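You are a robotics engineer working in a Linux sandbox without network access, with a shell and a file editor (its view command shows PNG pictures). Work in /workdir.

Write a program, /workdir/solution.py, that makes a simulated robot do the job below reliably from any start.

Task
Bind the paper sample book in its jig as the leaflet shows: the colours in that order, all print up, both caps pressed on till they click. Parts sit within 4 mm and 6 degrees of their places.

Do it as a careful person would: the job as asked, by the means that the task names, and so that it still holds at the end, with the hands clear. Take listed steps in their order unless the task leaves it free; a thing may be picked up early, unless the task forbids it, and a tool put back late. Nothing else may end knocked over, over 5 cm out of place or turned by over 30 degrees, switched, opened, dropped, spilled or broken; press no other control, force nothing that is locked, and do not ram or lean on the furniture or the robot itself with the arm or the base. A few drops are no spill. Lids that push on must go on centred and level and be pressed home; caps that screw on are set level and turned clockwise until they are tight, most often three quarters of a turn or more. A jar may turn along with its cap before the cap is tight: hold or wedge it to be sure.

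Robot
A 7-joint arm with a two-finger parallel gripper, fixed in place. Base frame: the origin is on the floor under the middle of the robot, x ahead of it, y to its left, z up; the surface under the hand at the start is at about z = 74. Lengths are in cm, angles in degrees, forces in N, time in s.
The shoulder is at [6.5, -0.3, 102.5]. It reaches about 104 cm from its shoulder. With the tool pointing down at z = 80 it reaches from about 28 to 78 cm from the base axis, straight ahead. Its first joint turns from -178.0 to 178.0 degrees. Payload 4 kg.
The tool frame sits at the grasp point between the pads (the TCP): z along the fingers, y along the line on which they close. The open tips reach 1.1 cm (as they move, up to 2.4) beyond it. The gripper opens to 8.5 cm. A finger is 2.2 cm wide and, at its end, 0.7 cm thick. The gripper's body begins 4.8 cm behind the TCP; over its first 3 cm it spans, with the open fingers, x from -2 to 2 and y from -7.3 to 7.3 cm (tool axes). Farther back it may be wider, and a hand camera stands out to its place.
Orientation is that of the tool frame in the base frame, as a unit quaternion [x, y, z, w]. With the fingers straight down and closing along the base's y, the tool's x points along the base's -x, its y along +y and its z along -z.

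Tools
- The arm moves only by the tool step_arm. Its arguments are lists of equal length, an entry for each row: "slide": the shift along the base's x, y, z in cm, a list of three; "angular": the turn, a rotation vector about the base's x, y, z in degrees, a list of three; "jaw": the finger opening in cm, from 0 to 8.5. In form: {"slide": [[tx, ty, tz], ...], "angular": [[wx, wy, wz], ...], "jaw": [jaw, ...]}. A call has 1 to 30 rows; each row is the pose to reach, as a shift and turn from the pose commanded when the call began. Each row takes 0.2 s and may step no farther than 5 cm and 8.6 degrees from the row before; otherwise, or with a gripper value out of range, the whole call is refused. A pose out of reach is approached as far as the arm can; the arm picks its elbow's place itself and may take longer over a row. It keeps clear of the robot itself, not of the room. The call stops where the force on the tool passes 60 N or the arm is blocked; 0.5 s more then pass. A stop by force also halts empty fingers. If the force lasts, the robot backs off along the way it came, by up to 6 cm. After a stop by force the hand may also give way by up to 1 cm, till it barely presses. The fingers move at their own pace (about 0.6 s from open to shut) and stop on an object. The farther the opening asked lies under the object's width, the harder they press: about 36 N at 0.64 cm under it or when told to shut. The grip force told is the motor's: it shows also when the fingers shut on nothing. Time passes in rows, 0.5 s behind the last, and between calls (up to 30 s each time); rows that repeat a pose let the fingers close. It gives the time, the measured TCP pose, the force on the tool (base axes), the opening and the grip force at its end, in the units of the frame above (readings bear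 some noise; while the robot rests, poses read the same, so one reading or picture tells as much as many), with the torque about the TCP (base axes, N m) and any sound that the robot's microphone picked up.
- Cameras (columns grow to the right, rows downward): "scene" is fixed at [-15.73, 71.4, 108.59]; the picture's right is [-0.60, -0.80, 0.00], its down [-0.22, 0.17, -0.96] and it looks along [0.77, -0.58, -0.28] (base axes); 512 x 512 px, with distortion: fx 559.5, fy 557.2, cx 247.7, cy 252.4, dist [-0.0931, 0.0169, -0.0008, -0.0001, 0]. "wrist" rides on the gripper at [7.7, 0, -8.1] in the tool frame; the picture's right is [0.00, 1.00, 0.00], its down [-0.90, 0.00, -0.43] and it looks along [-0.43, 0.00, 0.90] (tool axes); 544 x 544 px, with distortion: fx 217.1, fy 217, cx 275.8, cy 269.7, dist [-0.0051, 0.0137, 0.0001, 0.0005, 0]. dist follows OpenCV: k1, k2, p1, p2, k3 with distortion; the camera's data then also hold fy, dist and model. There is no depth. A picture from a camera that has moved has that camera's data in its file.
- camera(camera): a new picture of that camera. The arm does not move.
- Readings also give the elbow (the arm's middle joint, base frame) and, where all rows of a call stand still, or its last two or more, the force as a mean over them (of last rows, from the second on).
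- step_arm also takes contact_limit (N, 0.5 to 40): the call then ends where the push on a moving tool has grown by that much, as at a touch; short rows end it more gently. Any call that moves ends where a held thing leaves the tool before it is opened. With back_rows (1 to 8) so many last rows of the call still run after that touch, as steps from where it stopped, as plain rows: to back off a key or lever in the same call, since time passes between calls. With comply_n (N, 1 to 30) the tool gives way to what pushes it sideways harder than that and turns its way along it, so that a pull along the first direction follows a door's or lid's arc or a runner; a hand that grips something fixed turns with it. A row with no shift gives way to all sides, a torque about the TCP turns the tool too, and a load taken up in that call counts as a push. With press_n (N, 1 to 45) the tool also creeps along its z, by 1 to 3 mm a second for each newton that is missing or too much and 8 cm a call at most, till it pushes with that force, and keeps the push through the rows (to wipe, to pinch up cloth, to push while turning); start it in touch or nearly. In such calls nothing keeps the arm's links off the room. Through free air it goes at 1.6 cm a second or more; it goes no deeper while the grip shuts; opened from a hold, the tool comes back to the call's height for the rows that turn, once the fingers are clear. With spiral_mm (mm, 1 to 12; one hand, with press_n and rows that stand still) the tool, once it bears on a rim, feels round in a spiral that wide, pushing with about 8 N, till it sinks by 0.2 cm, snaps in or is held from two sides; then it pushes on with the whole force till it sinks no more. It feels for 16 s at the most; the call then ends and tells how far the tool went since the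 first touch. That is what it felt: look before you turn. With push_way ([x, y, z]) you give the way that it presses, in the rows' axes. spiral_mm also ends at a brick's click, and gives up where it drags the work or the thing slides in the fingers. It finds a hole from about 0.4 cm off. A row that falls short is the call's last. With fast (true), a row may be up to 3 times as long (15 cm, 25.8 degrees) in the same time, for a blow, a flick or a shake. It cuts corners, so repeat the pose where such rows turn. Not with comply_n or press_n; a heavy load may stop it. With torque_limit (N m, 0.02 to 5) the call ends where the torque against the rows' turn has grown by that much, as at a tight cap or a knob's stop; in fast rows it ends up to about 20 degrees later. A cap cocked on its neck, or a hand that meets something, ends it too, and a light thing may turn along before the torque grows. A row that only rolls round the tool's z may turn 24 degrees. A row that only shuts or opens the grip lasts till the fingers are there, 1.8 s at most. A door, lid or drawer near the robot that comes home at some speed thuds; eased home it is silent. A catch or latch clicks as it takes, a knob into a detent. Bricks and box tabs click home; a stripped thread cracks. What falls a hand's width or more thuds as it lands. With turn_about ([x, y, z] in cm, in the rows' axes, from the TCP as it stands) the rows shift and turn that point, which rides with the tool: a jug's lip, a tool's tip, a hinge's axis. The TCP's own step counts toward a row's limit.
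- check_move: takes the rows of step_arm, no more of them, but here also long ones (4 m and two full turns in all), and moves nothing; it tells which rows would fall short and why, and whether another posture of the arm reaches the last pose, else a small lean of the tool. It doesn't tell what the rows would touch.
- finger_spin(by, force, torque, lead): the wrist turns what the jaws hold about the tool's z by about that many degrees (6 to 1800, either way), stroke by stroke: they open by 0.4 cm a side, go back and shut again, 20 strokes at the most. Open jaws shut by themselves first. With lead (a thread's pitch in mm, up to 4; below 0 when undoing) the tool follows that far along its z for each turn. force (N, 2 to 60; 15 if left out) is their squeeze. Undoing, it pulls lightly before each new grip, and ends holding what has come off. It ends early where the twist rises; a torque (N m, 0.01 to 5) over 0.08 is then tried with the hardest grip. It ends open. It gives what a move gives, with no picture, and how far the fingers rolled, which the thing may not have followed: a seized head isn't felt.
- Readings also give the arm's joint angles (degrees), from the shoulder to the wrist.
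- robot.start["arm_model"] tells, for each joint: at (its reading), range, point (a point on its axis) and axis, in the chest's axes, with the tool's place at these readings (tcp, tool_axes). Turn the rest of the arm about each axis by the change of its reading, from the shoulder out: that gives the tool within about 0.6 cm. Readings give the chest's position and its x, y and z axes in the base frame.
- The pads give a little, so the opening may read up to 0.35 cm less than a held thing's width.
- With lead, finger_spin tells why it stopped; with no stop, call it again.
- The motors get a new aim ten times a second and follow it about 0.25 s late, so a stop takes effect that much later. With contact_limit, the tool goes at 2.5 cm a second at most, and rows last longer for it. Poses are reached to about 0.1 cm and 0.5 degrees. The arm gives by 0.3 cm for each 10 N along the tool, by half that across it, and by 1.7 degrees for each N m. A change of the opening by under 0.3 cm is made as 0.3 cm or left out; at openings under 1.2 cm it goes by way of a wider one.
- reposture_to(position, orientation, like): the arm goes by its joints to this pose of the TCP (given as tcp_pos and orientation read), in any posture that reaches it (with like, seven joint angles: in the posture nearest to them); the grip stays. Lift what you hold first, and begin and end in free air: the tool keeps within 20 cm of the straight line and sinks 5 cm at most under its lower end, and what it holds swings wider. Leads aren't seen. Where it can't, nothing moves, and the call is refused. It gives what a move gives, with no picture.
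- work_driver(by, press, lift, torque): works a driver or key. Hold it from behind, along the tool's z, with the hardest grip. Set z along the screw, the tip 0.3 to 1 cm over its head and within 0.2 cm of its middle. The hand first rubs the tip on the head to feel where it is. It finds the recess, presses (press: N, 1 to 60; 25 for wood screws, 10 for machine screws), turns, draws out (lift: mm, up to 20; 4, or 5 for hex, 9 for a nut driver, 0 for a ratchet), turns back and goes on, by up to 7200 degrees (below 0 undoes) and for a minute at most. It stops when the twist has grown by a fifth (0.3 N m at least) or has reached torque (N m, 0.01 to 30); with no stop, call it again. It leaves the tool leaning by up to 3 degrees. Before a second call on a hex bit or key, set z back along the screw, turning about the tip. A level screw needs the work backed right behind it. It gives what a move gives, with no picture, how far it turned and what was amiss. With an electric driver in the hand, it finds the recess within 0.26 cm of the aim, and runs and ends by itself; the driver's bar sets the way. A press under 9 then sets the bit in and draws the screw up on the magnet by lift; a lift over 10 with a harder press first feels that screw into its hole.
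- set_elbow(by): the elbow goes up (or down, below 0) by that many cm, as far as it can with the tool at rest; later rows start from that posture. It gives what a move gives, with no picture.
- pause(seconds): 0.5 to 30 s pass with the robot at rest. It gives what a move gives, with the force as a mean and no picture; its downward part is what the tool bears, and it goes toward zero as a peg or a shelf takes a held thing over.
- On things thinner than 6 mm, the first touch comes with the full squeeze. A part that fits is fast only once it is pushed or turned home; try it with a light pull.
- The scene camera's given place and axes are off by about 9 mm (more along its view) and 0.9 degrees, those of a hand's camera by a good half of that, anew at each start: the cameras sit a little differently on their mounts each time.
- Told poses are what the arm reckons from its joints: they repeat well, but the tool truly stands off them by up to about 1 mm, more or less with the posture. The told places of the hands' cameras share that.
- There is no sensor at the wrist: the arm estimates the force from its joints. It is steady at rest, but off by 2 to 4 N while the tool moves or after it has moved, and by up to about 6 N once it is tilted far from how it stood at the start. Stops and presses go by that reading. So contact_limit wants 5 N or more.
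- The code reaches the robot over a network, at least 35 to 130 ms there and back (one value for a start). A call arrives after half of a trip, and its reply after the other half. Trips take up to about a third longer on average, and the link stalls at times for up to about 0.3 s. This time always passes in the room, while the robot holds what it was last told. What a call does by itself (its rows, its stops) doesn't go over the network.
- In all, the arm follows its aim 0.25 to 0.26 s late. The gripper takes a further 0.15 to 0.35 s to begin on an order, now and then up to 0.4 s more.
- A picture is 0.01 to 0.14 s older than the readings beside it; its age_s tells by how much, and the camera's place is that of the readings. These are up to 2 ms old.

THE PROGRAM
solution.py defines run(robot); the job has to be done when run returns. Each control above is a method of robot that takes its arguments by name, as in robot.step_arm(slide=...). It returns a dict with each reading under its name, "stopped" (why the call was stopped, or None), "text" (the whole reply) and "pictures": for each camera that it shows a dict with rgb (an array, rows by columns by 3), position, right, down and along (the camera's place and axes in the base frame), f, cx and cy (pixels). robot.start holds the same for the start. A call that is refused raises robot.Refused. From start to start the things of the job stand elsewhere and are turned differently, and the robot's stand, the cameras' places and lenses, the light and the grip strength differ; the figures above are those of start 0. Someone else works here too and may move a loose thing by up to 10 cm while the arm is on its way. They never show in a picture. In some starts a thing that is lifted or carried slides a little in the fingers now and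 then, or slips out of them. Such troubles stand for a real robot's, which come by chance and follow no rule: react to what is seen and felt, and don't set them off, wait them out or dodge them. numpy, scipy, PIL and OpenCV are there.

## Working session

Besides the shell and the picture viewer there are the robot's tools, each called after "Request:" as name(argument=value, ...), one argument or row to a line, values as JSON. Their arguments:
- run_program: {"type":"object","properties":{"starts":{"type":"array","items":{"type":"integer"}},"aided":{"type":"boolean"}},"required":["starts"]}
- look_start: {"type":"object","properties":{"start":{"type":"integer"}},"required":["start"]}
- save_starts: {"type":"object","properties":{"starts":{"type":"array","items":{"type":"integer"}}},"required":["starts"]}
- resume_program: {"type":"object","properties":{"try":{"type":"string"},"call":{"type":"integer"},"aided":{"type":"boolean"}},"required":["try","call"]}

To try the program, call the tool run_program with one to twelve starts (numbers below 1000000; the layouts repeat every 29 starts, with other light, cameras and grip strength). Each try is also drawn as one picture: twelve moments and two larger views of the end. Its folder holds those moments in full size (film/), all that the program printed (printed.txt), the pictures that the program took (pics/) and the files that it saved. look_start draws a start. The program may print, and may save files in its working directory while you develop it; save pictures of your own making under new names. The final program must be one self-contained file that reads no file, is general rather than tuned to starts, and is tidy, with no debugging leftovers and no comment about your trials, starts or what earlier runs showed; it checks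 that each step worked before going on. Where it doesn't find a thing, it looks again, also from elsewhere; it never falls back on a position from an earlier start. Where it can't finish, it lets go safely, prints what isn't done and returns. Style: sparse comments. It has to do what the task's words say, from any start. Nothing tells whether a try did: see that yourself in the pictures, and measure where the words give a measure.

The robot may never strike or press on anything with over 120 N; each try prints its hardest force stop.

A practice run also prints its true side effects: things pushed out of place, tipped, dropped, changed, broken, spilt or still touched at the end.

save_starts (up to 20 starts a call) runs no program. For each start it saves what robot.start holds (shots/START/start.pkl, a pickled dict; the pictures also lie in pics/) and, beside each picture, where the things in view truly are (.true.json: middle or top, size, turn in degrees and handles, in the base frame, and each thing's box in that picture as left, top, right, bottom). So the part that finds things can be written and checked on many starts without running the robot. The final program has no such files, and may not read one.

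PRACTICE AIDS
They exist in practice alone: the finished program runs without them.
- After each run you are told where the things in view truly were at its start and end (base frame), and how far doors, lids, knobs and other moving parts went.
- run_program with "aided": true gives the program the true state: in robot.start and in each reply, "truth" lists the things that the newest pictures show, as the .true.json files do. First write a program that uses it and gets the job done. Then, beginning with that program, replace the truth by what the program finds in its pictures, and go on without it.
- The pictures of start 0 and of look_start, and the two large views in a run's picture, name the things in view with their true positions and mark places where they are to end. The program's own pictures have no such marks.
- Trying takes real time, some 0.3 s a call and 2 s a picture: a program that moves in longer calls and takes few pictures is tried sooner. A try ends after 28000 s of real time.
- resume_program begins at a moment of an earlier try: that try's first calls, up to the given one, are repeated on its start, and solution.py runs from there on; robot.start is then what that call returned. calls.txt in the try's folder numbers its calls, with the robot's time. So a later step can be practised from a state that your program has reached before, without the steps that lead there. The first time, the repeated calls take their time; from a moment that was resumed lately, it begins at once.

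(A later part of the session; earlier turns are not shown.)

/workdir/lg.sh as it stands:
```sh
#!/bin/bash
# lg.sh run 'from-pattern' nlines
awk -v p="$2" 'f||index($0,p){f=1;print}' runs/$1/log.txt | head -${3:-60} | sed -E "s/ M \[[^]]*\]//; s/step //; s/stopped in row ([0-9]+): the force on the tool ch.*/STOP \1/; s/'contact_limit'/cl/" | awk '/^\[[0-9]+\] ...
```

Request:
resume_program(
  try="042_start146",
  call=489,
  aided=true,
)

```text
start 146: the program ran to its end; ended at 858 s after 98 calls; force stops 0; side effects: none; picture: runs/045_start146/film.png
truly, at the start (base frame, cm): binding jig middle [68.2, 18.9, 76.3], turned -137.0 degrees; grey punched board middle [41.1, 22.0, 76.0], turned -45.0 degrees; purple sample pad middle [85.3, -8.8, 76.2], turned -45.0 degrees; blue sample pad middle [43.2, 46.7, 76.2], turned -45.0 degrees; green sample pad middle [80.7, 9.3, 76.2], turned -45.0 degrees; yellow sample pad middle [29.8, 33.3, 76.2], turned -45.0 degrees; orange sample pad middle [74.0, 2.5, 76.2], turned -45.0 degrees; red sample pad middle [47.8, 28.7, 76.2], turned -45.0 degrees; pink sample pad middle [92.0, -2.1, 76.2], turned -45.0 degrees; white sample pad middle [36.5, 40.0, 76.2], turned -45.0 degrees; black title board middle [54.5, 35.4, 76.0], turned -45.0 degrees; brass binding post middle [65.8, -3.5, 79.0], turned -45.0 degrees; brass binding post middle [70.1, -7.7, 79.0], turned -45.0 degrees; brass post cap middle [77.7, -17.6, 75.8], turned 138.0 degrees; brass post cap middle [75.2, -6.3, 75.8], turned 166.0 degrees; sample book board middle [60.9, 15.6, 74.9], turned -45.0 degrees
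truly, at the end (base frame, cm): binding jig middle [68.2, 18.9, 76.3], turned -137.0 degrees; grey punched board middle [68.2, 18.9, 77.5], turned -137.0 degrees; purple sample pad middle [68.2, 18.9, 78.0], turned -137.0 degrees; blue sample pad middle [68.2, 18.9, 78.7], turned -137.0 degrees; green sample pad middle [68.2, 18.9, 79.4], turned -137.0 degrees; yellow sample pad middle [68.2, 18.8, 80.1], turned -137.0 degrees; orange sample pad middle [68.2, 18.9, 80.8], turned -137.0 degrees; red sample pad middle [68.2, 18.8, 81.5], turned -137.0 degrees; pink sample pad middle [68.2, 18.9, 82.2], turned -137.0 degrees; white sample pad middle [68.2, 18.9, 82.9], turned -137.0 degrees; black title board middle [68.2, 18.8, 83.4], turned -137.0 degrees; brass binding post middle [73.4, 21.4, 80.6], turned -38.0 degrees; brass binding post middle [71.1, 23.9, 80.6], turned -18.0 degrees; brass post cap middle [77.7, -17.6, 75.8], turned 138.0 degrees; brass post cap middle [75.2, -6.3, 75.8], turned 166.0 degrees; sample book board middle [60.9, 15.6, 74.9], turned -45.0 degrees
black: resumed
finished
```

```bash
cd /workdir && cp final_v4.py solution.py; ./lg.sh 045_start146 'verified' 70 170
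```

```text
verified 0.89 ('black', np.float64(0.11389020532807864))
[18]  737.1 [56.26, 30.49, 88.56] yaw -46.8 tilt 30.7 F [-0.9, 1.3, -0.2] w 8.52 0.1 q0,59  
[19]  740.1 [57.5, 20.65, 88.53] yaw 22.0 tilt 9.8 F [-0.5, -0.2, -0.6] w 8.52 0.1 q-1,45  
[20]  741.1 [57.51, 20.67, 87.37] yaw 22.0 tilt 9.7 F [0.3, -0.9, -0.3] w 8.52 0.1 q-1,44  
s8 contrast black 0.49907807 0.5
[22]  746.8 [57.51, 20.67, 89.18] yaw 22.0 tilt 9.7 F [-1.1, 0.3, -0.5] w 8.52 0.1 q-1,46  
[23]  750.0 [64.07, 22.04, 89.11] yaw -59.7 tilt 20.0 F [-0.5, 0.2, -0.7] w 0.0 29.4 q-6,67  
[24]  751.4 [64.06, 22.01, 81.39] yaw -59.7 tilt 19.9 F [-0.5, 0.3, -1.2] w 0.0 29.1 q-8,58  
[25] {cl: 10} 753.6 [64.1, 22.04, 80.02] yaw -59.5 tilt 19.9 F [-1.6, 0.8, 1.2] w 0.0 28.9 q-8,57 STOP 8
[26]  754.6 [64.1, 22.03, 80.0] yaw -59.7 tilt 20.0 F [-2.7, 0.3, 4.5] w 0.0 28.9 q-8,57  
[27]  756.4 [62.58, 22.94, 79.03] yaw -59.7 tilt 19.9 F [-0.9, 0.3, -0.3] w 0.0 29.4 q-8,55  
[28]  757.4 [62.56, 22.93, 79.63] yaw -59.7 tilt 19.9 F [-1.0, 1.1, -1.9] w 0.0 29.4 q-8,56  
[29] {cl: 8} 759.9 [62.5, 22.91, 78.07] yaw -59.7 tilt 19.9 F [-1.8, 0.5, 1.0] w 0.0 25.6 q-8,54 STOP 9
[30]  760.9 [62.53, 22.92, 78.05] yaw -59.7 tilt 19.9 F [-2.8, -0.3, 5.2] w 0.0 25.7 q-8,54  
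[31]  762.8 [61.11, 23.8, 78.09] yaw -59.8 tilt 20.0 F [0.1, 0.3, 3.4] w 0.0 26.2 q-8,53  
[32]  763.8 [61.01, 23.82, 78.42] yaw -59.7 tilt 19.9 F [-0.7, 1.0, -0.4] w 0.0 28.8 q-8,54  
[33] {cl: 8} 765.4 [61.06, 23.88, 78.1] yaw -59.7 tilt 19.9 F [-0.4, 1.0, 0.3] w 0.0 29.4 q-8,53 STOP 5
[34]  766.4 [61.04, 23.87, 78.08] yaw -59.8 tilt 20.0 F [-0.1, 0.3, 4.3] w 0.0 26.0 q-8,53  
[35]  768.2 [59.53, 24.6, 78.09] yaw -59.8 tilt 20.1 F [1.3, -1.5, 3.5] w 0.0 25.5 q-8,52  
[36]  770.5 [59.42, 24.71, 88.55] yaw -59.7 tilt 19.9 F [-1.5, -0.2, -1.3] w 0.0 28.6 q-5,64  
[37]  772.3 [53.12, 34.21, 91.1] yaw -48.2 tilt 37.8 F [-0.3, 0.5, 0.0] w 8.52 0.1 q6,67  
s9 [39]  775.5 [55.8, 19.94, 95.79] yaw 21.7 tilt 15.1 F [-0.9, -1.2, -0.1] w 8.52 0.0 q0,46  
s10 [41]  778.8 [63.67, 7.69, 91.08] yaw 91.5 tilt 38.0 F [-1.5, -2.4, -1.3] w 8.52 0.0 q-8,67  
s11 leaf share black 1.0 [59.9  25.11 75.42] [-0.    0.01  1.  ]
[43]  782.8 [54.09, 22.36, 88.53] yaw 24.9 tilt 10.6 F [-1.3, -1.2, -0.4] w 8.52 0.0 q-2,41  
[44]  783.8 [54.13, 22.36, 87.99] yaw 25.0 tilt 10.6 F [-0.6, -0.6, -0.8] w 8.52 0.0 q-3,41  
s12 verified 0.97 ('black', np.float64(0.15831671237484096))
[46]  787.9 [54.13, 22.37, 88.49] yaw 25.0 tilt 10.6 F [-1.4, -1.9, -0.8] w 8.52 0.0 q-2,42  
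[47]  793.3 [59.53, 24.84, 88.46] yaw -136.4 tilt 15.3 F [1.0, 0.0, -0.7] w 6.53 0.1 q-30,97  
[48]  794.1 [59.54, 24.9, 88.47] yaw -136.2 tilt 15.2 F [1.3, 0.1, -1.1] w 6.53 0.2 q-30,97  
[49]  795.3 [59.56, 24.89, 84.51] yaw -136.2 tilt 15.3 F [-1.4, 0.4, -1.1] w 6.53 0.0 q-32,92  
s13 confirm black [59.91 25.11 75.41] [ 0.01  0.   -0.  ] [0.14 0.06 0.01] 0.88
[51]  796.6 [59.56, 24.84, 79.66] yaw -136.2 tilt 14.9 F [-0.9, 0.6, -1.8] w 6.53 0.1 q-33,87  
s14 confirm black [59.94 25.11 75.41] [ 0.02  0.   -0.  ] [ 0.19  0.02 -0.03] 0.93
[53]  797.7 [59.56, 24.84, 79.67] yaw -136.3 tilt 14.8 F [-1.1, 0.5, -1.7] w 6.53 0.1 q-33,86  
[54] {cl: 8} 799.5 [59.63, 24.84, 77.18] yaw -136.3 tilt 14.8 F [-0.5, 0.2, -0.3] w 6.53 0.2 q-34,84  
[55]  801.8 [59.64, 24.96, 77.39] yaw -136.2 tilt 14.5 F [-2.3, 2.3, 2.7] w 5.59 34.6 q-34,84  
[56]  803.2 [59.55, 24.79, 79.16] yaw -136.2 tilt 14.6 F [0.9, 0.3, -2.1] w 5.59 35.0 q-33,86  
s15 held black [-0.84 -0.06  1.86] [-0.03 -0.06  0.02] [ 0.21 -0.08 -0.14] 1.0
[58]  805.2 [59.65, 24.79, 91.58] yaw -136.2 tilt 14.7 F [-1.2, 1.4, -1.8] w 5.59 34.3 q-30,101  
[59]  808.6 [74.04, 2.2, 91.61] yaw -45.2 tilt 14.9 F [-1.1, -0.3, -0.9] w 5.59 34.7 q-14,67  
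[60]  810.2 [74.07, 2.21, 80.27] yaw -45.4 tilt 14.7 F [-0.6, -0.1, -1.7] w 5.59 34.6 q-17,54  
s16 held black [-0.88  0.09  1.86] [-0.04  0.15  0.  ] [-0.06  0.3  -0.05] 1.0
[62]  811.3 [74.19, 2.28, 79.22] yaw -45.4 tilt 14.3 F [-1.2, 0.4, -1.1] w 5.59 34.8 q-17,53  
[63] {cl: 6} 813.6 [74.25, 2.24, 78.08] yaw -45.4 tilt 14.4 F [-0.5, -0.1, -0.3] w 5.59 34.5 q-17,52 STOP 8
[64]  815.4 [74.25, 2.24, 78.08] yaw -45.4 tilt 14.4 F [-0.4, 0.0, -0.8] w 7.2 0.0 q-17,52  
[65]  817.0 [74.27, 2.19, 81.14] yaw -45.4 tilt 14.4 F [-1.1, 0.5, -0.5] w 7.2 0.1 q-17,55  
[66]  818.4 [74.27, 2.18, 88.61] yaw -45.4 tilt 14.4 F [-0.7, 0.9, -0.2] w 7.2 0.0 q-15,64  
[67]  823.8 [73.28, 3.37, 88.53] yaw 121.1 tilt 1.1 F [-1.3, 0.6, -1.7] w 7.15 0.1 q8,83  
[68]  825.0 [73.97, 2.5, 88.59] yaw 135.0 tilt 0.3 F [-1.8, -0.4, 0.1] w 7.2 0.0 q10,84  
[69]  826.2 [73.93, 2.48, 84.52] yaw 134.9 tilt 0.3 F [-0.5, -0.5, -0.3] w 7.2 0.0 q8,78  
s17 confirm black [73.92  2.45 76.1 ] [-0.02 -0.05 -0.06] [-0.19 -0.08 -0.22] 0.88
[71]  827.5 [73.95, 2.41, 79.92] yaw 135.0 tilt -0.1 F [-0.7, -0.6, -1.2] w 7.2 0.0 q9,72  
s18 confirm black [73.94  2.45 76.1 ] [ 0.02  0.   -0.01] [ 0.09 -0.13  0.02] 0.95
[73]  828.6 [73.95, 2.42, 79.94] yaw 135.0 tilt -0.1 F [-0.8, -0.8, -1.2] w 7.2 0.1 q9,72  
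[74] {cl: 8} 830.5 [73.97, 2.42, 77.37] yaw 135.0 tilt -0.1 F [-0.3, 0.1, -0.6] w 7.15 0.1 q9,69  
[75]  832.2 [73.96, 2.43, 77.49] yaw 135.0 tilt -0.1 F [-1.9, 0.2, 3.1] w 5.59 34.8 q9,69  
[76]  833.6 [73.97, 2.4, 79.4] yaw 135.0 tilt -0.1 F [0.3, 0.4, -1.6] w 5.59 34.7 q9,71  
s19 
```

```bash
cd /workdir && python3 final.py; cp solution.py final_v5.py; cp -r src src_v9; diff final_v4.py final_v5.py; grep -n "print(\|open(\|pickle\|truth" solution.py; awk 'length > 120' solution.py | wc -l; wc -l solution.py
```

```text
unused in by_hue {'span'}
unused in channel {'pose'}
unused in channel {'pose'}
never used run
undefined top self
undefined top self
undefined top self
2147 lines
940a941,942
>     points += [(x, y * (opening / 3 + span), z) for x in (-2, 0, 2) for y in np.linspace(-1, 1, 9)
>                for span, z in ((3.6, -3), (4.6, -3.9))]
1006c1008,1009
<         return self.pose[0]
---
>         """A leaf that leans sideways jams on its foot unless it is drawn by its upper edge."""
>         return spot(self.pose, 0, np.clip(5 * self.pose[1][2, 1], -1.2, 1.2))
1648,1649c1651,1653
<                    for point, yaw, tilt in product(points, yaws, (0, 10, 20))]
<         options = [(cost + 10 * (not self.bench.free(tool, hand, 0.1, but=part)), point, tool)
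---
>                    for point, yaw, tilt in product(points, yaws, (0, 10, 20, 30))]
>         clearances = ((hand, 0.1), (hand[hand[:, 2] < 0], 1))
>         options = [(cost + 10 * sum(not self.bench.free(tool, *room, but=part) for room in clearances), point, tool)
1672a1677,1678
>         normal = part.pose[1][:, 2] if isinstance(part, Leaf) else UP
>         fall = np.clip(0.8 * normal @ way / normal[2], 0, 0.4)
1679c1685
<             arm.move(arm.p + 1.8 * way, pace=0.4)
---
>             arm.move(arm.p + 1.8 * (way - fall * UP * (not stroke)), pace=0.4)
2126:                print(f'{part.name}: {trouble}')
2144:        print(f'Gave up: {error}. Not done: {undone}.')
2146:        print('The book is bound.')
0
2146 solution.py
```

Request:
run_program(
  starts=[149,151,152,153,154,155,156,158,159,160,161,175],
)

```text
start 149: the program ran to its end; ended at 748 s after 488 calls; force stops 0; side effects: none; picture: runs/046_start149/film.png
truly, at the start (base frame, cm): binding jig middle [63.1, 31.2, 76.3], turned 90.0 degrees; grey punched board middle [37.5, 32.6, 76.0], turned -45.0 degrees; purple sample pad middle [81.7, 1.8, 76.2], turned -45.0 degrees; blue sample pad middle [39.7, 57.3, 76.2], turned -45.0 degrees; green sample pad middle [77.1, 19.9, 76.2], turned -45.0 degrees; yellow sample pad middle [26.2, 43.9, 76.2], turned -45.0 degrees; orange sample pad middle [70.4, 13.2, 76.2], turned -45.0 degrees; red sample pad middle [44.3, 39.3, 76.2], turned -45.0 degrees; pink sample pad middle [88.5, 8.6, 76.2], turned -45.0 degrees; white sample pad middle [33.0, 50.6, 76.2], turned -45.0 degrees; black title board middle [51.0, 46.0, 76.0], turned -45.0 degrees; brass binding post middle [62.3, 7.1, 79.0], turned -45.0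 degrees; brass binding post middle [66.5, 2.9, 79.0], turned -45.0 degrees; brass post cap middle [52.8, 15.6, 75.8], turned 170.0 degrees; brass post cap middle [63.6, -2.3, 75.8], turned 81.0 degrees; sample book board middle [57.3, 26.2, 74.9], turned -45.0 degrees
truly, at the end (base frame, cm): binding jig middle [63.1, 31.2, 76.3], turned 90.0 degrees; grey punched board middle [63.2, 31.3, 77.5], turned 90.0 degrees; purple sample pad middle [63.1, 31.2, 78.0], turned 90.0 degrees; blue sample pad middle [63.1, 31.2, 78.7], turned 90.0 degrees; green sample pad middle [63.1, 31.2, 79.4], turned 90.0 degrees; yellow sample pad middle [63.1, 31.2, 80.1], turned 90.0 degrees; orange sample pad middle [63.2, 31.1, 82.6], turned 89.0 degrees; red sample pad middle [44.3, 39.3, 76.2], turned -45.0 degrees; pink sample pad middle [88.5, 8.6, 76.2], turned -45.0 degrees; white sample pad middle [33.0, 50.6, 76.2], turned -45.0 degrees; black title board middle [51.0, 46.0, 76.0], turned -45.0 degrees; brass binding post middle [64.9, 25.7, 80.6], turned 2.0 degrees; brass binding post middle [61.4, 25.7, 80.6], turned 8.0 degrees; brass post cap middle [52.8, 15.6, 75.8], turned 170.0 degrees; brass post cap middle [63.6, -2.3, 75.8], turned 81.0 degrees; sample book board middle [57.3, 26.2, 74.9], turned -45.0 degrees
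orange: it slipped out of the fingers
orange: it is not where it was
orange: it is not where it was
orange: it is not where it was
orange: it is not where it was
orange: the orange leaf is not on the posts
orange: it is not where it was
orange: it is not where it was
orange: it is not where it was
orange: it is not where it was
orange: it is not where it was
orange: it is not where it was
orange: the orange leaf is not on the posts
orange: it is not where it was
Gave up: it is not where it was. Not done: orange, red, pink, white, black, first cap, second cap.

start 151: the program ran to its end; ended at 987 s after 683 calls; force stops 0; side effects: none; picture: runs/046_start151/film.png
truly, at the start (base frame, cm): binding jig middle [59.8, 30.1, 76.3], turned 11.0 degrees; grey punched board middle [41.1, 36.1, 76.0], turned -45.0 degrees; purple sample pad middle [85.3, 5.4, 76.2], turned -45.0 degrees; blue sample pad middle [43.2, 60.9, 76.2], turned -45.0 degrees; green sample pad middle [80.7, 23.4, 76.2], turned -45.0 degrees; yellow sample pad middle [29.8, 47.4, 76.2], turned -45.0 degrees; orange sample pad middle [74.0, 16.7, 76.2], turned -45.0 degrees; red sample pad middle [47.8, 42.9, 76.2], turned -45.0 degrees; pink sample pad middle [92.0, 12.1, 76.2], turned -45.0 degrees; white sample pad middle [36.5, 54.2, 76.2], turned -45.0 degrees; black title board middle [54.5, 49.6, 76.0], turned -45.0 degrees; brass binding post middle [65.8, 10.7, 79.0], turned -45.0 degrees; brass binding post middle [70.1, 6.4, 79.0], turned -45.0 degrees; brass post cap middle [84.7, -11.0, 74.8], turned 43.0 degrees; brass post cap middle [74.7, -9.9, 74.6], turned -45.0 degrees
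truly, at the end (base frame, cm): binding jig middle [59.8, 30.1, 76.3], turned 11.0 degrees; grey punched board middle [59.8, 30.2, 77.5], turned 12.0 degrees; purple sample pad middle [59.8, 30.1, 78.0], turned 12.0 degrees; blue sample pad middle [59.9, 30.1, 78.7], turned 11.0 degrees; green sample pad middle [59.8, 30.1, 79.4], turned 11.0 degrees; yellow sample pad middle [59.8, 30.1, 80.1], turned 11.0 degrees; orange sample pad middle [59.8, 30.2, 80.8], turned 11.0 degrees; red sample pad middle [59.8, 30.2, 81.5], turned 11.0 degrees; pink sample pad middle [59.9, 30.1, 82.2], turned 11.0 degrees; white sample pad middle [59.9, 30.2, 82.9], turned 11.0 degrees; black title board middle [59.9, 30.2, 83.4], turned 11.0 degrees; brass post cap middle [54.1, 30.7, 84.3], turned 117.0 degrees; brass post cap middle [54.7, 27.4, 84.3], turned 171.0 degrees; sample book board middle [60.9, 29.8, 74.9], turned -45.0 degrees; sample book leaflet middle [80.2, 54.2, 87.3], turned -41.0 degrees
truly, parts that move: brown mailer right inner wall turns from 90 (shut) to 0 (open) degrees: -0 at the start, -0 to -0 on the way, -0 at the end
The book is bound.

start 152: the program ran to its end; ended at 899 s after 620 calls; force stops 0; side effects: none; picture: runs/046_start152/film.png
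truly, at the start (base frame, cm): binding jig middle [60.4, 24.3, 76.3], turned -167.0 degrees; grey punched board middle [41.1, 29.1, 76.0], turned -45.0 degrees; purple sample pad middle [85.3, -1.7, 76.2], turned -45.0 degrees; blue sample pad middle [43.2, 53.8, 76.2], turned -45.0 degrees; green sample pad middle [80.7, 16.3, 76.2], turned -45.0 degrees; yellow sample pad middle [29.8, 40.4, 76.2], turned -45.0 degrees; orange sample pad middle [74.0, 9.6, 76.2], turned -45.0 degrees; red sample pad middle [47.8, 35.8, 76.2], turned -45.0 degrees; pink sample pad middle [92.0, 5.0, 76.2], turned -45.0 degrees; white sample pad middle [36.5, 47.1, 76.2], turned -45.0 degrees; black title board middle [54.5, 42.5, 76.0], turned -45.0 degrees; brass binding post middle [65.8, 3.6, 79.0], turned -45.0 degrees; brass binding post middle [70.1, -0.6, 79.0], turned -45.0 degrees; brass post cap middle [76.7, -0.3, 75.8], turned 0.0 degrees; brass post cap middle [62.0, 8.8, 75.8], turned 62.0 degrees; sample book board middle [60.9, 22.7, 74.9], turned -45.0 degrees
truly, at the end (base frame, cm): binding jig middle [60.4, 24.3, 76.3], turned -167.0 degrees; grey punched board middle [60.4, 24.3, 77.5], turned -166.0 degrees; purple sample pad middle [60.4, 24.3, 78.0], turned -166.0 degrees; blue sample pad middle [60.4, 24.3, 78.7], turned -167.0 degrees; green sample pad middle [60.5, 24.4, 79.4], turned -167.0 degrees; yellow sample pad middle [60.5, 24.4, 80.1], turned -167.0 degrees; orange sample pad middle [60.5, 24.4, 80.8], turned -167.0 degrees; red sample pad middle [60.5, 24.4, 81.5], turned -167.0 degrees; pink sample pad middle [60.5, 24.4, 82.2], turned -167.0 degrees; white sample pad middle [60.5, 24.4, 82.9], turned -167.0 degrees; black title board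 middle [60.5, 24.4, 83.4], turned -167.0 degrees; brass post cap middle [65.4, 27.3, 84.3], turned 25.0 degrees; brass post cap middle [66.2, 24.0, 84.3], turned 120.0 degrees; sample book board middle [60.9, 22.7, 74.9], turned -45.0 degrees
The book is bound.

start 153: the program ran to its end; ended at 846 s after 615 calls; force stops 0; side effects: none; picture: runs/046_start153/film.png
truly, at the start (base frame, cm): binding jig middle [47.7, 23.3, 76.3], turned -133.0 degrees; grey punched board middle [30.5, 39.7, 76.0], turned -45.0 degrees; purple sample pad middle [74.7, 8.9, 76.2], turned -45.0 degrees; blue sample pad middle [32.6, 64.4, 76.2], turned -45.0 degrees; green sample pad middle [70.1, 26.9, 76.2], turned -45.0 degrees; yellow sample pad middle [19.2, 51.0, 76.2], turned -45.0 degrees; orange sample pad middle [63.4, 20.2, 76.2], turned -45.0 degrees; red sample pad middle [37.2, 46.4, 76.2], turned -45.0 degrees; pink sample pad middle [81.4, 15.6, 76.2], turned -45.0 degrees; white sample pad middle [25.9, 57.7, 76.2], turned -45.0 degrees; black title board middle [43.9, 53.1, 76.0], turned -45.0 degrees; brass binding post middle [55.2, 14.2, 79.0], turned -45.0 degrees; brass binding post middle [59.5, 10.0, 79.0], turned -45.0 degrees; brass post cap middle [79.0, 29.4, 74.8], turned -51.0 degrees; brass post cap middle [57.0, 4.1, 75.8], turned -54.0 degrees; sample book board middle [50.3, 33.3, 74.9], turned -45.0 degrees
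truly, at the end (base frame, cm): binding jig middle [47.7, 23.3, 76.3], turned -133.0 degrees; grey punched board middle [47.7, 23.4, 77.5], turned -134.0 degrees; purple sample pad middle [47.7, 23.3, 78.0], turned -133.0 degrees; blue sample pad middle [47.7, 23.4, 78.7], turned -134.0 degrees; green sample pad middle [47.7, 23.4, 79.4], turned -134.0 degrees; yellow sample pad middle [47.7, 23.4, 80.1], turned -134.0 degrees; orange sample pad middle [47.7, 23.4, 80.8], turned -134.0 degrees; red sample pad middle [47.7, 23.4, 81.5], turned -133.0 degrees; pink sample pad middle [47.7, 23.4, 82.2], turned -134.0 degrees; white sample pad middle [47.7, 23.5, 82.9], turned -134.0 degrees; black title board middle [47.7, 23.4, 83.4], turned -134.0 degrees; brass post cap middle [50.3, 28.6, 84.3], turned -14.0 degrees; brass post cap middle [52.7, 26.3, 84.3], turned -65.0 degrees; sample book board middle [50.3, 33.3, 74.9], turned -45.0 degrees
The book is bound.

start 154: the program ran to its end; ended at 864 s after 606 calls; force stops 0; side effects: none; picture: runs/046_start154/film.png
truly, at the start (base frame, cm): binding jig middle [68.5, 29.1, 76.2], turned -136.0 degrees; grey punched board middle [37.5, 32.6, 76.0], turned -45.0 degrees; purple sample pad middle [81.7, 1.8, 76.2], turned -45.0 degrees; blue sample pad middle [39.7, 57.3, 76.2], turned -45.0 degrees; green sample pad middle [77.1, 19.9, 76.2], turned -45.0 degrees; yellow sample pad middle [26.2, 43.9, 76.2], turned -45.0 degrees; orange sample pad middle [70.4, 13.2, 76.2], turned -45.0 degrees; red sample pad middle [44.3, 39.3, 76.2], turned -45.0 degrees; pink sample pad middle [88.5, 8.6, 76.2], turned -45.0 degrees; white sample pad middle [33.0, 50.6, 76.2], turned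 -45.0 degrees; black title board middle [51.0, 46.0, 76.0], turned -45.0 degrees; brass binding post middle [62.3, 7.1, 79.0], turned -45.0 degrees; brass binding post middle [66.5, 2.9, 79.0], turned -45.0 degrees; brass post cap middle [48.5, 15.3, 75.8], turned 10.0 degrees; brass post cap middle [52.8, 18.0, 75.8], turned 138.0 degrees
truly, at the end (base frame, cm): binding jig middle [68.5, 29.1, 76.2], turned -135.0 degrees; grey punched board middle [68.6, 29.2, 77.4], turned -135.0 degrees; purple sample pad middle [68.6, 29.2, 77.9], turned -135.0 degrees; blue sample pad middle [68.7, 29.2, 78.6], turned -135.0 degrees; green sample pad middle [68.6, 29.2, 79.3], turned -136.0 degrees; yellow sample pad middle [68.6, 29.2, 80.0], turned -136.0 degrees; orange sample pad middle [68.7, 29.1, 80.7], turned -135.0 degrees; red sample pad middle [68.6, 29.1, 81.4], turned -136.0 degrees; pink sample pad middle [68.6, 29.1, 82.1], turned -136.0 degrees; white sample pad middle [68.6, 29.1, 82.8], turned -135.0 degrees; black title board middle [68.6, 29.1, 83.3], turned -135.0 degrees; brass post cap middle [73.8, 31.9, 84.1], turned 14.0 degrees; brass post cap middle [71.4, 34.3, 84.1], turned 144.0 degrees; sample book board middle [57.3, 26.2, 74.9], turned -45.0 degrees; sample book leaflet middle [83.0, 53.3, 87.3], turned -29.0 degrees
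The book is bound.

start 155: the program ran to its end; ended at 762 s after 538 calls; force stops 0; side effects: none; picture: runs/046_start155/film.png
truly, at the start (base frame, cm): binding jig middle [46.1, 27.2, 76.3], turned 8.0 degrees; grey punched board middle [30.5, 39.7, 76.0], turned -45.0 degrees; purple sample pad middle [74.7, 8.9, 76.2], turned -45.0 degrees; blue sample pad middle [32.6, 64.4, 76.2], turned -45.0 degrees; green sample pad middle [70.1, 26.9, 76.2], turned -45.0 degrees; yellow sample pad middle [19.2, 51.0, 76.2], turned -45.0 degrees; orange sample pad middle [63.4, 20.2, 76.2], turned -45.0 degrees; red sample pad middle [37.2, 46.4, 76.2], turned -45.0 degrees; pink sample pad middle [81.4, 15.6, 76.2], turned -45.0 degrees; white sample pad middle [25.9, 57.7, 76.2], turned -45.0 degrees; black title board middle [43.9, 53.1, 76.0], turned -45.0 degrees; brass binding post middle [55.2, 14.2, 79.0], turned -45.0 degrees; brass binding post middle [59.5, 10.0, 79.0], turned -45.0 degrees; brass post cap middle [50.7, 11.4, 75.8], turned -139.0 degrees; brass post cap middle [68.4, -4.8, 75.8], turned -41.0 degrees
truly, at the end (base frame, cm): binding jig middle [46.1, 27.2, 76.3], turned 8.0 degrees; grey punched board middle [46.2, 27.2, 77.5], turned 8.0 degrees; purple sample pad middle [46.1, 27.2, 78.0], turned 8.0 degrees; blue sample pad middle [46.1, 27.2, 78.7], turned 8.0 degrees; green sample pad middle [46.2, 27.2, 79.4], turned 8.0 degrees; yellow sample pad middle [46.1, 27.2, 80.1], turned 8.0 degrees; orange sample pad middle [46.2, 27.2, 80.8], turned 8.0 degrees; red sample pad middle [46.2, 27.2, 81.5], turned 8.0 degrees; pink sample pad middle [46.2, 27.2, 82.2], turned 8.0 degrees; white sample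 pad middle [46.2, 27.2, 82.9], turned 7.0 degrees; black title board middle [46.2, 27.2, 83.4], turned 8.0 degrees; brass post cap middle [40.4, 28.1, 84.3], turned -85.0 degrees; brass post cap middle [40.9, 24.7, 84.3], turned -1.0 degrees; sample book board middle [50.3, 33.3, 74.9], turned -45.0 degrees
The book is bound.

start 156: the program ran to its end; ended at 777 s after 571 calls; force stops 0; side effects: none; picture: runs/046_start156/film.png
truly, at the start (base frame, cm): binding jig middle [40.2, 23.3, 76.3], turned -90.0 degrees; grey punched board middle [26.9, 36.1, 76.0], turned -45.0 degrees; purple sample pad middle [71.1, 5.4, 76.2], turned -45.0 degrees; blue sample pad middle [29.1, 60.9, 76.2], turned -45.0 degrees; green sample pad middle [66.5, 23.4, 76.2], turned -45.0 degrees; yellow sample pad middle [15.6, 47.4, 76.2], turned -45.0 degrees; orange sample pad middle [59.8, 16.7, 76.2], turned -45.0 degrees; red sample pad middle [33.7, 42.9, 76.2], turned -45.0 degrees; pink sample pad middle [77.9, 12.1, 76.2], turned -45.0 degrees; white sample pad middle [22.3, 54.2, 76.2], turned -45.0 degrees; black title board middle [40.4, 49.6, 76.0], turned -45.0 degrees; brass binding post middle [51.7, 10.7, 79.0], turned -45.0 degrees; brass binding post middle [55.9, 6.4, 79.0], turned -45.0 degrees; brass post cap middle [64.9, -8.1, 75.8], turned -14.0 degrees; brass post cap middle [74.8, -6.7, 74.8], turned -122.0 degrees; sample book board middle [46.7, 29.8, 74.9], turned -45.0 degrees
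truly, at the end (base frame, cm): binding jig middle [40.2, 23.3, 76.3], turned -90.0 degrees; grey punched board middle [40.2, 23.3, 77.5], turned -91.0 degrees; purple sample pad middle [40.1, 23.4, 78.0], turned -91.0 degrees; blue sample pad middle [40.2, 23.4, 78.7], turned -90.0 degrees; green sample pad middle [40.2, 23.4, 79.4], turned -90.0 degrees; yellow sample pad middle [40.2, 23.4, 80.1], turned -91.0 degrees; orange sample pad middle [40.2, 23.4, 80.8], turned -90.0 degrees; red sample pad middle [40.2, 23.4, 81.5], turned -90.0 degrees; pink sample pad middle [40.2, 23.4, 82.2], turned -91.0 degrees; white sample pad middle [40.2, 23.4, 82.9], turned -90.0 degrees; black title board middle [40.2, 23.4, 83.4], turned -90.0 degrees; brass post cap middle [42.0, 28.9, 84.4], turned 31.0 degrees; brass post cap middle [38.5, 28.9, 84.3], turned 90.0 degrees; sample book board middle [46.7, 29.8, 74.9], turned -45.0 degrees
The book is bound.

start 158: the program ran to its end; ended at 835 s after 558 calls; force stops 0; side effects: none; picture: runs/046_start158/film.png
truly, at the start (base frame, cm): binding jig middle [54.0, 15.8, 76.3], turned 63.0 degrees; grey punched board middle [34.0, 22.0, 76.0], turned -45.0 degrees; purple sample pad middle [78.2, -8.8, 76.2], turned -45.0 degrees; blue sample pad middle [36.1, 46.7, 76.2], turned -45.0 degrees; green sample pad middle [73.6, 9.3, 76.2], turned -45.0 degrees; yellow sample pad middle [22.7, 33.3, 76.2], turned -45.0 degrees; orange sample pad middle [66.9, 2.5, 76.2], turned -45.0 degrees; red sample pad middle [40.7, 28.7, 76.2], turned -45.0 degrees; pink sample pad middle [84.9, -2.1, 76.2], turned -45.0 degrees; white sample pad middle [29.4, 40.0, 76.2], turned -45.0 degrees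; black title board middle [47.4, 35.4, 76.0], turned -45.0 degrees; brass binding post middle [58.8, -3.5, 79.0], turned -45.0 degrees; brass binding post middle [63.0, -7.7, 79.0], turned -45.0 degrees; brass post cap middle [62.9, -14.1, 75.8], turned -55.0 degrees; brass post cap middle [66.1, -11.2, 75.8], turned 96.0 degrees; sample book board middle [53.8, 15.6, 74.9], turned -45.0 degrees
truly, at the end (base frame, cm): binding jig middle [54.0, 15.8, 76.3], turned 63.0 degrees; grey punched board middle [54.1, 15.8, 77.5], turned 63.0 degrees; purple sample pad middle [54.0, 15.9, 78.0], turned 63.0 degrees; blue sample pad middle [54.1, 15.9, 78.7], turned 63.0 degrees; green sample pad middle [54.1, 15.9, 79.4], turned 63.0 degrees; yellow sample pad middle [54.0, 15.9, 80.1], turned 64.0 degrees; orange sample pad middle [54.1, 15.9, 80.8], turned 63.0 degrees; red sample pad middle [54.1, 15.9, 81.5], turned 63.0 degrees; pink sample pad middle [54.1, 15.9, 82.2], turned 63.0 degrees; white sample pad middle [54.1, 15.9, 82.9], turned 63.0 degrees; black title board middle [54.1, 15.9, 83.4], turned 63.0 degrees; brass post cap middle [50.0, 11.7, 84.3], turned -26.0 degrees; brass post cap middle [53.1, 10.2, 84.3], turned 119.0 degrees; sample book board middle [53.8, 15.6, 74.9], turned -45.0 degrees; sample book leaflet middle [70.9, 46.5, 87.3], turned -48.0 degrees
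The book is bound.

start 159: the program ran to its end; ended at 843 s after 580 calls; force stops 0; side effects: none; picture: runs/046_start159/film.png
truly, at the start (base frame, cm): binding jig middle [67.1, 34.3, 76.3], turned 86.0 degrees; grey punched board middle [37.5, 32.6, 76.0], turned -45.0 degrees; purple sample pad middle [81.7, 1.8, 76.2], turned -45.0 degrees; blue sample pad middle [39.7, 57.3, 76.2], turned -45.0 degrees; green sample pad middle [77.1, 19.9, 76.2], turned -45.0 degrees; yellow sample pad middle [26.2, 43.9, 76.2], turned -45.0 degrees; orange sample pad middle [70.4, 13.2, 76.2], turned -45.0 degrees; red sample pad middle [44.3, 39.3, 76.2], turned -45.0 degrees; pink sample pad middle [88.5, 8.6, 76.2], turned -45.0 degrees; white sample pad middle [33.0, 50.6, 76.2], turned -45.0 degrees; black title board middle [51.0, 46.0, 76.0], turned -45.0 degrees; brass binding post middle [62.3, 7.1, 79.0], turned -45.0 degrees; brass binding post middle [66.5, 2.9, 79.0], turned -45.0 degrees; brass post cap middle [92.7, 12.4, 75.8], turned 40.0 degrees; brass post cap middle [66.4, 9.1, 75.8], turned -50.0 degrees; sample book board middle [57.3, 26.2, 74.9], turned -45.0 degrees
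truly, at the end (base frame, cm): binding jig middle [67.1, 34.3, 76.3], turned 86.0 degrees; grey punched board middle [67.1, 34.3, 77.5], turned 86.0 degrees; purple sample pad middle [67.1, 34.3, 78.0], turned 87.0 degrees; blue sample pad middle [67.1, 34.3, 78.7], turned 87.0 degrees; green sample pad middle [67.2, 34.3, 79.4], turned 86.0 degrees; yellow sample pad middle [67.1, 34.4, 80.1], turned 87.0 degrees; orange sample pad middle [67.1, 34.4, 80.8], turned 87.0 degrees; red sample pad middle [67.1, 34.4, 81.5], turned 87.0 degrees; pink sample pad middle [67.2, 34.4, 82.2], turned 87.0 degrees; white sample pad middle [67.1, 34.4, 82.9], turned 87.0 degrees; black title board middle [67.2, 34.4, 83.4], turned 87.0 degrees; brass post cap middle [68.5, 28.7, 84.3], turned 57.0 degrees; brass post cap middle [65.1, 28.9, 84.3], turned -33.0 degrees; sample book board middle [57.3, 26.2, 74.9], turned -45.0 degrees; sample book leaflet middle [77.0, 56.5, 87.3], turned -45.0 degrees
truly, parts that move: brown mailer right inner wall turns from 90 (shut) to 0 (open) degrees: -0 at the start, -0 to -0 on the way, -0 at the end
The book is bound.

start 160: the program ran to its end; ended at 999 s after 674 calls; force stops 0; side effects: none; picture: runs/046_start160/film.png
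truly, at the start (base frame, cm): binding jig middle [54.4, 9.6, 76.3], turned 137.0 degrees; grey punched board middle [41.1, 29.1, 76.0], turned -45.0 degrees; purple sample pad middle [85.3, -1.7, 76.2], turned -45.0 degrees; blue sample pad middle [43.2, 53.8, 76.2], turned -45.0 degrees; green sample pad middle [80.7, 16.3, 76.2], turned -45.0 degrees; yellow sample pad middle [29.8, 40.4, 76.2], turned -45.0 degrees; orange sample pad middle [74.0, 9.6, 76.2], turned -45.0 degrees; red sample pad middle [47.8, 35.8, 76.2], turned -45.0 degrees; pink sample pad middle [92.0, 5.0, 76.2], turned -45.0 degrees; white sample pad middle [36.5, 47.1, 76.2], turned -45.0 degrees; black title board middle [54.5, 42.5, 76.0], turned -45.0 degrees; brass binding post middle [65.8, 3.6, 79.0], turned -45.0 degrees; brass binding post middle [70.1, -0.6, 79.0], turned -45.0 degrees; brass post cap middle [77.7, -18.0, 74.6], turned 139.0 degrees; brass post cap middle [63.9, 18.5, 75.8], turned -158.0 degrees
truly, at the end (base frame, cm): binding jig middle [54.5, 9.6, 76.3], turned 138.0 degrees; grey punched board middle [54.4, 9.6, 77.5], turned 138.0 degrees; purple sample pad middle [54.4, 9.7, 78.0], turned 138.0 degrees; blue sample pad middle [54.5, 9.6, 78.7], turned 138.0 degrees; green sample pad middle [54.5, 9.6, 79.4], turned 138.0 degrees; yellow sample pad middle [54.4, 9.6, 80.1], turned 138.0 degrees; orange sample pad middle [54.5, 9.6, 80.8], turned 138.0 degrees; red sample pad middle [54.5, 9.6, 81.5], turned 138.0 degrees; pink sample pad middle [54.5, 9.6, 82.2], turned 138.0 degrees; white sample pad middle [54.5, 9.6, 82.9], turned 138.0 degrees; black title board middle [54.5, 9.6, 83.4], turned 139.0 degrees; brass post cap middle [59.7, 7.2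, 84.3], turned 102.0 degrees; brass post cap middle [57.4, 4.6, 84.3], turned -170.0 degrees; sample book board middle [60.9, 22.7, 74.9], turned -45.0 degrees
truly, parts that move: brown mailer right inner wall turns from 90 (shut) to 0 (open) degrees: -0 at the start, -0 to -0 on the way, -0 at the end
pink: it slipped out of the fingers
pink: it slipped out of the fingers
The book is bound.

start 161: the program ran to its end; ended at 1103 s after 684 calls; force stops 0; side effects: none; picture: runs/046_start161/film.png
truly, at the start (base frame, cm): binding jig middle [44.4, 18.4, 76.3], turned 53.0 degrees; grey punched board middle [30.5, 32.6, 76.0], turned -45.0 degrees; purple sample pad middle [74.7, 1.8, 76.2], turned -45.0 degrees; blue sample pad middle [32.6, 57.3, 76.2], turned -45.0 degrees; green sample pad middle [70.1, 19.9, 76.2], turned -45.0 degrees; yellow sample pad middle [19.2, 43.9, 76.2], turned -45.0 degrees; orange sample pad middle [63.4, 13.2, 76.2], turned -45.0 degrees; red sample pad middle [37.2, 39.3, 76.2], turned -45.0 degrees; pink sample pad middle [81.4, 8.6, 76.2], turned -45.0 degrees; white sample pad middle [25.9, 50.6, 76.2], turned -45.0 degrees; black title board middle [43.9, 46.0, 76.0], turned -45.0 degrees; brass binding post middle [55.2, 7.1, 79.0], turned -45.0 degrees; brass binding post middle [59.5, 2.9, 79.0], turned -45.0 degrees; brass post cap middle [56.4, -6.4, 74.6], turned 138.0 degrees; brass post cap middle [72.7, -12.2, 74.6], turned 100.0 degrees; sample book board middle [50.3, 26.2, 74.9], turned -45.0 degrees
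truly, at the end (base frame, cm): binding jig middle [44.4, 18.4, 76.3], turned 53.0 degrees; grey punched board middle [44.4, 18.5, 77.5], turned 53.0 degrees; purple sample pad middle [44.5, 18.4, 78.0], turned 53.0 degrees; blue sample pad middle [44.5, 18.5, 78.7], turned 53.0 degrees; green sample pad middle [44.5, 18.4, 79.4], turned 53.0 degrees; yellow sample pad middle [44.4, 18.5, 80.1], turned 53.0 degrees; orange sample pad middle [44.5, 18.4, 80.8], turned 53.0 degrees; red sample pad middle [44.4, 18.5, 81.5], turned 53.0 degrees; pink sample pad middle [44.4, 18.5, 82.2], turned 53.0 degrees; white sample pad middle [44.4, 18.5, 82.9], turned 53.0 degrees; black title board middle [44.4, 18.5, 83.4], turned 53.0 degrees; brass post cap middle [42.4, 13.0, 84.3], turned -13.0 degrees; brass post cap middle [39.7, 15.0, 84.3], turned 119.0 degrees; sample book board middle [50.3, 26.2, 74.9], turned -45.0 degrees
truly, parts that move: brown mailer right inner wall turns from 90 (shut) to 0 (open) degrees: -0 at the start, -0 to -0 on the way, -0 at the end
The book is bound.

start 175: the program ran to its end; ended at 838 s after 600 calls; force stops 0; side effects: none; picture: runs/046_start175/film.png
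truly, at the start (base frame, cm): binding jig middle [68.2, 18.9, 76.3], turned -137.0 degrees; grey punched board middle [41.1, 22.0, 76.0], turned -45.0 degrees; purple sample pad middle [85.3, -8.8, 76.2], turned -45.0 degrees; blue sample pad middle [43.2, 46.7, 76.2], turned -45.0 degrees; green sample pad middle [80.7, 9.3, 76.2], turned -45.0 degrees; yellow sample pad middle [29.8, 33.3, 76.2], turned -45.0 degrees; orange sample pad middle [74.0, 2.5, 76.2], turned -45.0 degrees; red sample pad middle [47.8, 28.7, 76.2], turned -45.0 degrees; pink sample pad middle [92.0, -2.1, 76.2], turned -45.0 degrees; white sample pad middle [36.5, 40.0, 76.2], turned -45.0 degrees; black title board middle [54.5, 35.4, 76.0], turned -45.0 degrees; brass binding post middle [65.8, -3.5, 79.0], turned -45.0 degrees; brass binding post middle [70.1, -7.7, 79.0], turned -45.0 degrees; brass post cap middle [77.7, -17.6, 75.8], turned 138.0 degrees; brass post cap middle [75.2, -6.3, 75.8], turned 166.0 degrees; address label middle [18.7, 68.9, 81.6], turned -45.0 degrees
truly, at the end (base frame, cm): binding jig middle [68.2, 18.9, 76.3], turned -137.0 degrees; grey punched board middle [68.3, 18.9, 77.5], turned -137.0 degrees; purple sample pad middle [68.3, 18.9, 78.0], turned -137.0 degrees; blue sample pad middle [68.3, 19.0, 78.7], turned -137.0 degrees; green sample pad middle [68.3, 18.9, 79.4], turned -137.0 degrees; yellow sample pad middle [68.3, 18.9, 80.1], turned -137.0 degrees; orange sample pad middle [68.4, 18.9, 80.8], turned -137.0 degrees; red sample pad middle [68.3, 19.0, 81.5], turned -138.0 degrees; pink sample pad middle [68.4, 18.9, 82.2], turned -137.0 degrees; white sample pad middle [68.4, 18.9, 82.9], turned -137.0 degrees; black title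 board middle [68.4, 18.9, 83.4], turned -137.0 degrees; brass post cap middle [71.2, 24.0, 84.3], turned 174.0 degrees; brass post cap middle [73.6, 21.4, 84.3], turned 158.0 degrees; sample book board middle [60.9, 15.6, 74.9], turned -45.0 degrees; sample book leaflet middle [92.1, 37.7, 87.3], turned -43.0 degrees
truly, parts that move: brown mailer right inner wall turns from 90 (shut) to 0 (open) degrees: -0 at the start, -0 to -0 on the way, -0 at the end
The book is bound.
```

```bash
cd /workdir; cmp solution.py final_v5.py; cat seq.py mm.py; python3 seq.py 046_start149 | tail -90 | head -50
```

```text
"""seq.py run first last: the pictures' camera places with the robot's time."""
import sys, glob, json, numpy as np
run, a, b = sys.argv[1], int(sys.argv[2]), int(sys.argv[3])
fs = sorted(glob.glob(f'runs/{run}/pics/*_wrist.png'), key=lambda f: int(f.split('/')[-1].split('_')[0]))
cams = [l.split() for l in open(f'runs/{run}/calls.txt') if 'camera' in l]
fs = [f for f in fs if not f.split('/')[-1].startswith('000')]
d = None
for f, c in zip(fs, cams):
    try: d = json.load(open(f[:-3] + 'json'))
    except FileNotFoundError: pass
    n = int(f.split('/')[-1].split('_')[0])
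    if a <= n <= b:
        R = np.array([d['right'], d['down'], d['along']]); C = np.array([[0, 1, 0], [-.9, 0, -.43], [-.43, 0, .9]])
        T = R.T @ C; tcp = np.array(d['position']) - T @ [7.7, 0, -8.1]
        print(n, 'c' + c[0], c[1], np.round(tcp, 1).tolist(), 'yaw', round(np.degrees(np.arctan2(-T[0, 1], T[1, 1]))), 'lean', round(np.degrees(np.arccos(min(1, -T[2, 2])))))
"""mm.py out run n1 n2 ...: montage of wrist pictures (upper middle crop)."""
import sys, cv2, numpy as np
out, run = sys.argv[1:3]; tiles = []
for n in sys.argv[3:]:
    im = cv2.imread(f'runs/{run}/pics/{int(n):03d}_wrist.png')
    t = cv2.resize(im[120:440, 112:432], (280, 280), interpolation=cv2.INTER_AREA); cv2.putText(t, n, (2, 14), 0, 0.5, (0, 0, 255)); tiles.append(t)
while len(tiles) % 5: tiles.append(np.zeros_like(tiles[0]))
cv2.imwrite(out, np.vstack([np.hstack(tiles[i:i + 5]) for i in range(0, len(tiles), 5)]))Traceback (most recent call last):
  File "/workdir/seq.py", line 3, in <module>
    run, a, b = sys.argv[1], int(sys.argv[2]), int(sys.argv[3])
                                 ~~~~~~~~^^^
IndexError: list index out of range
```

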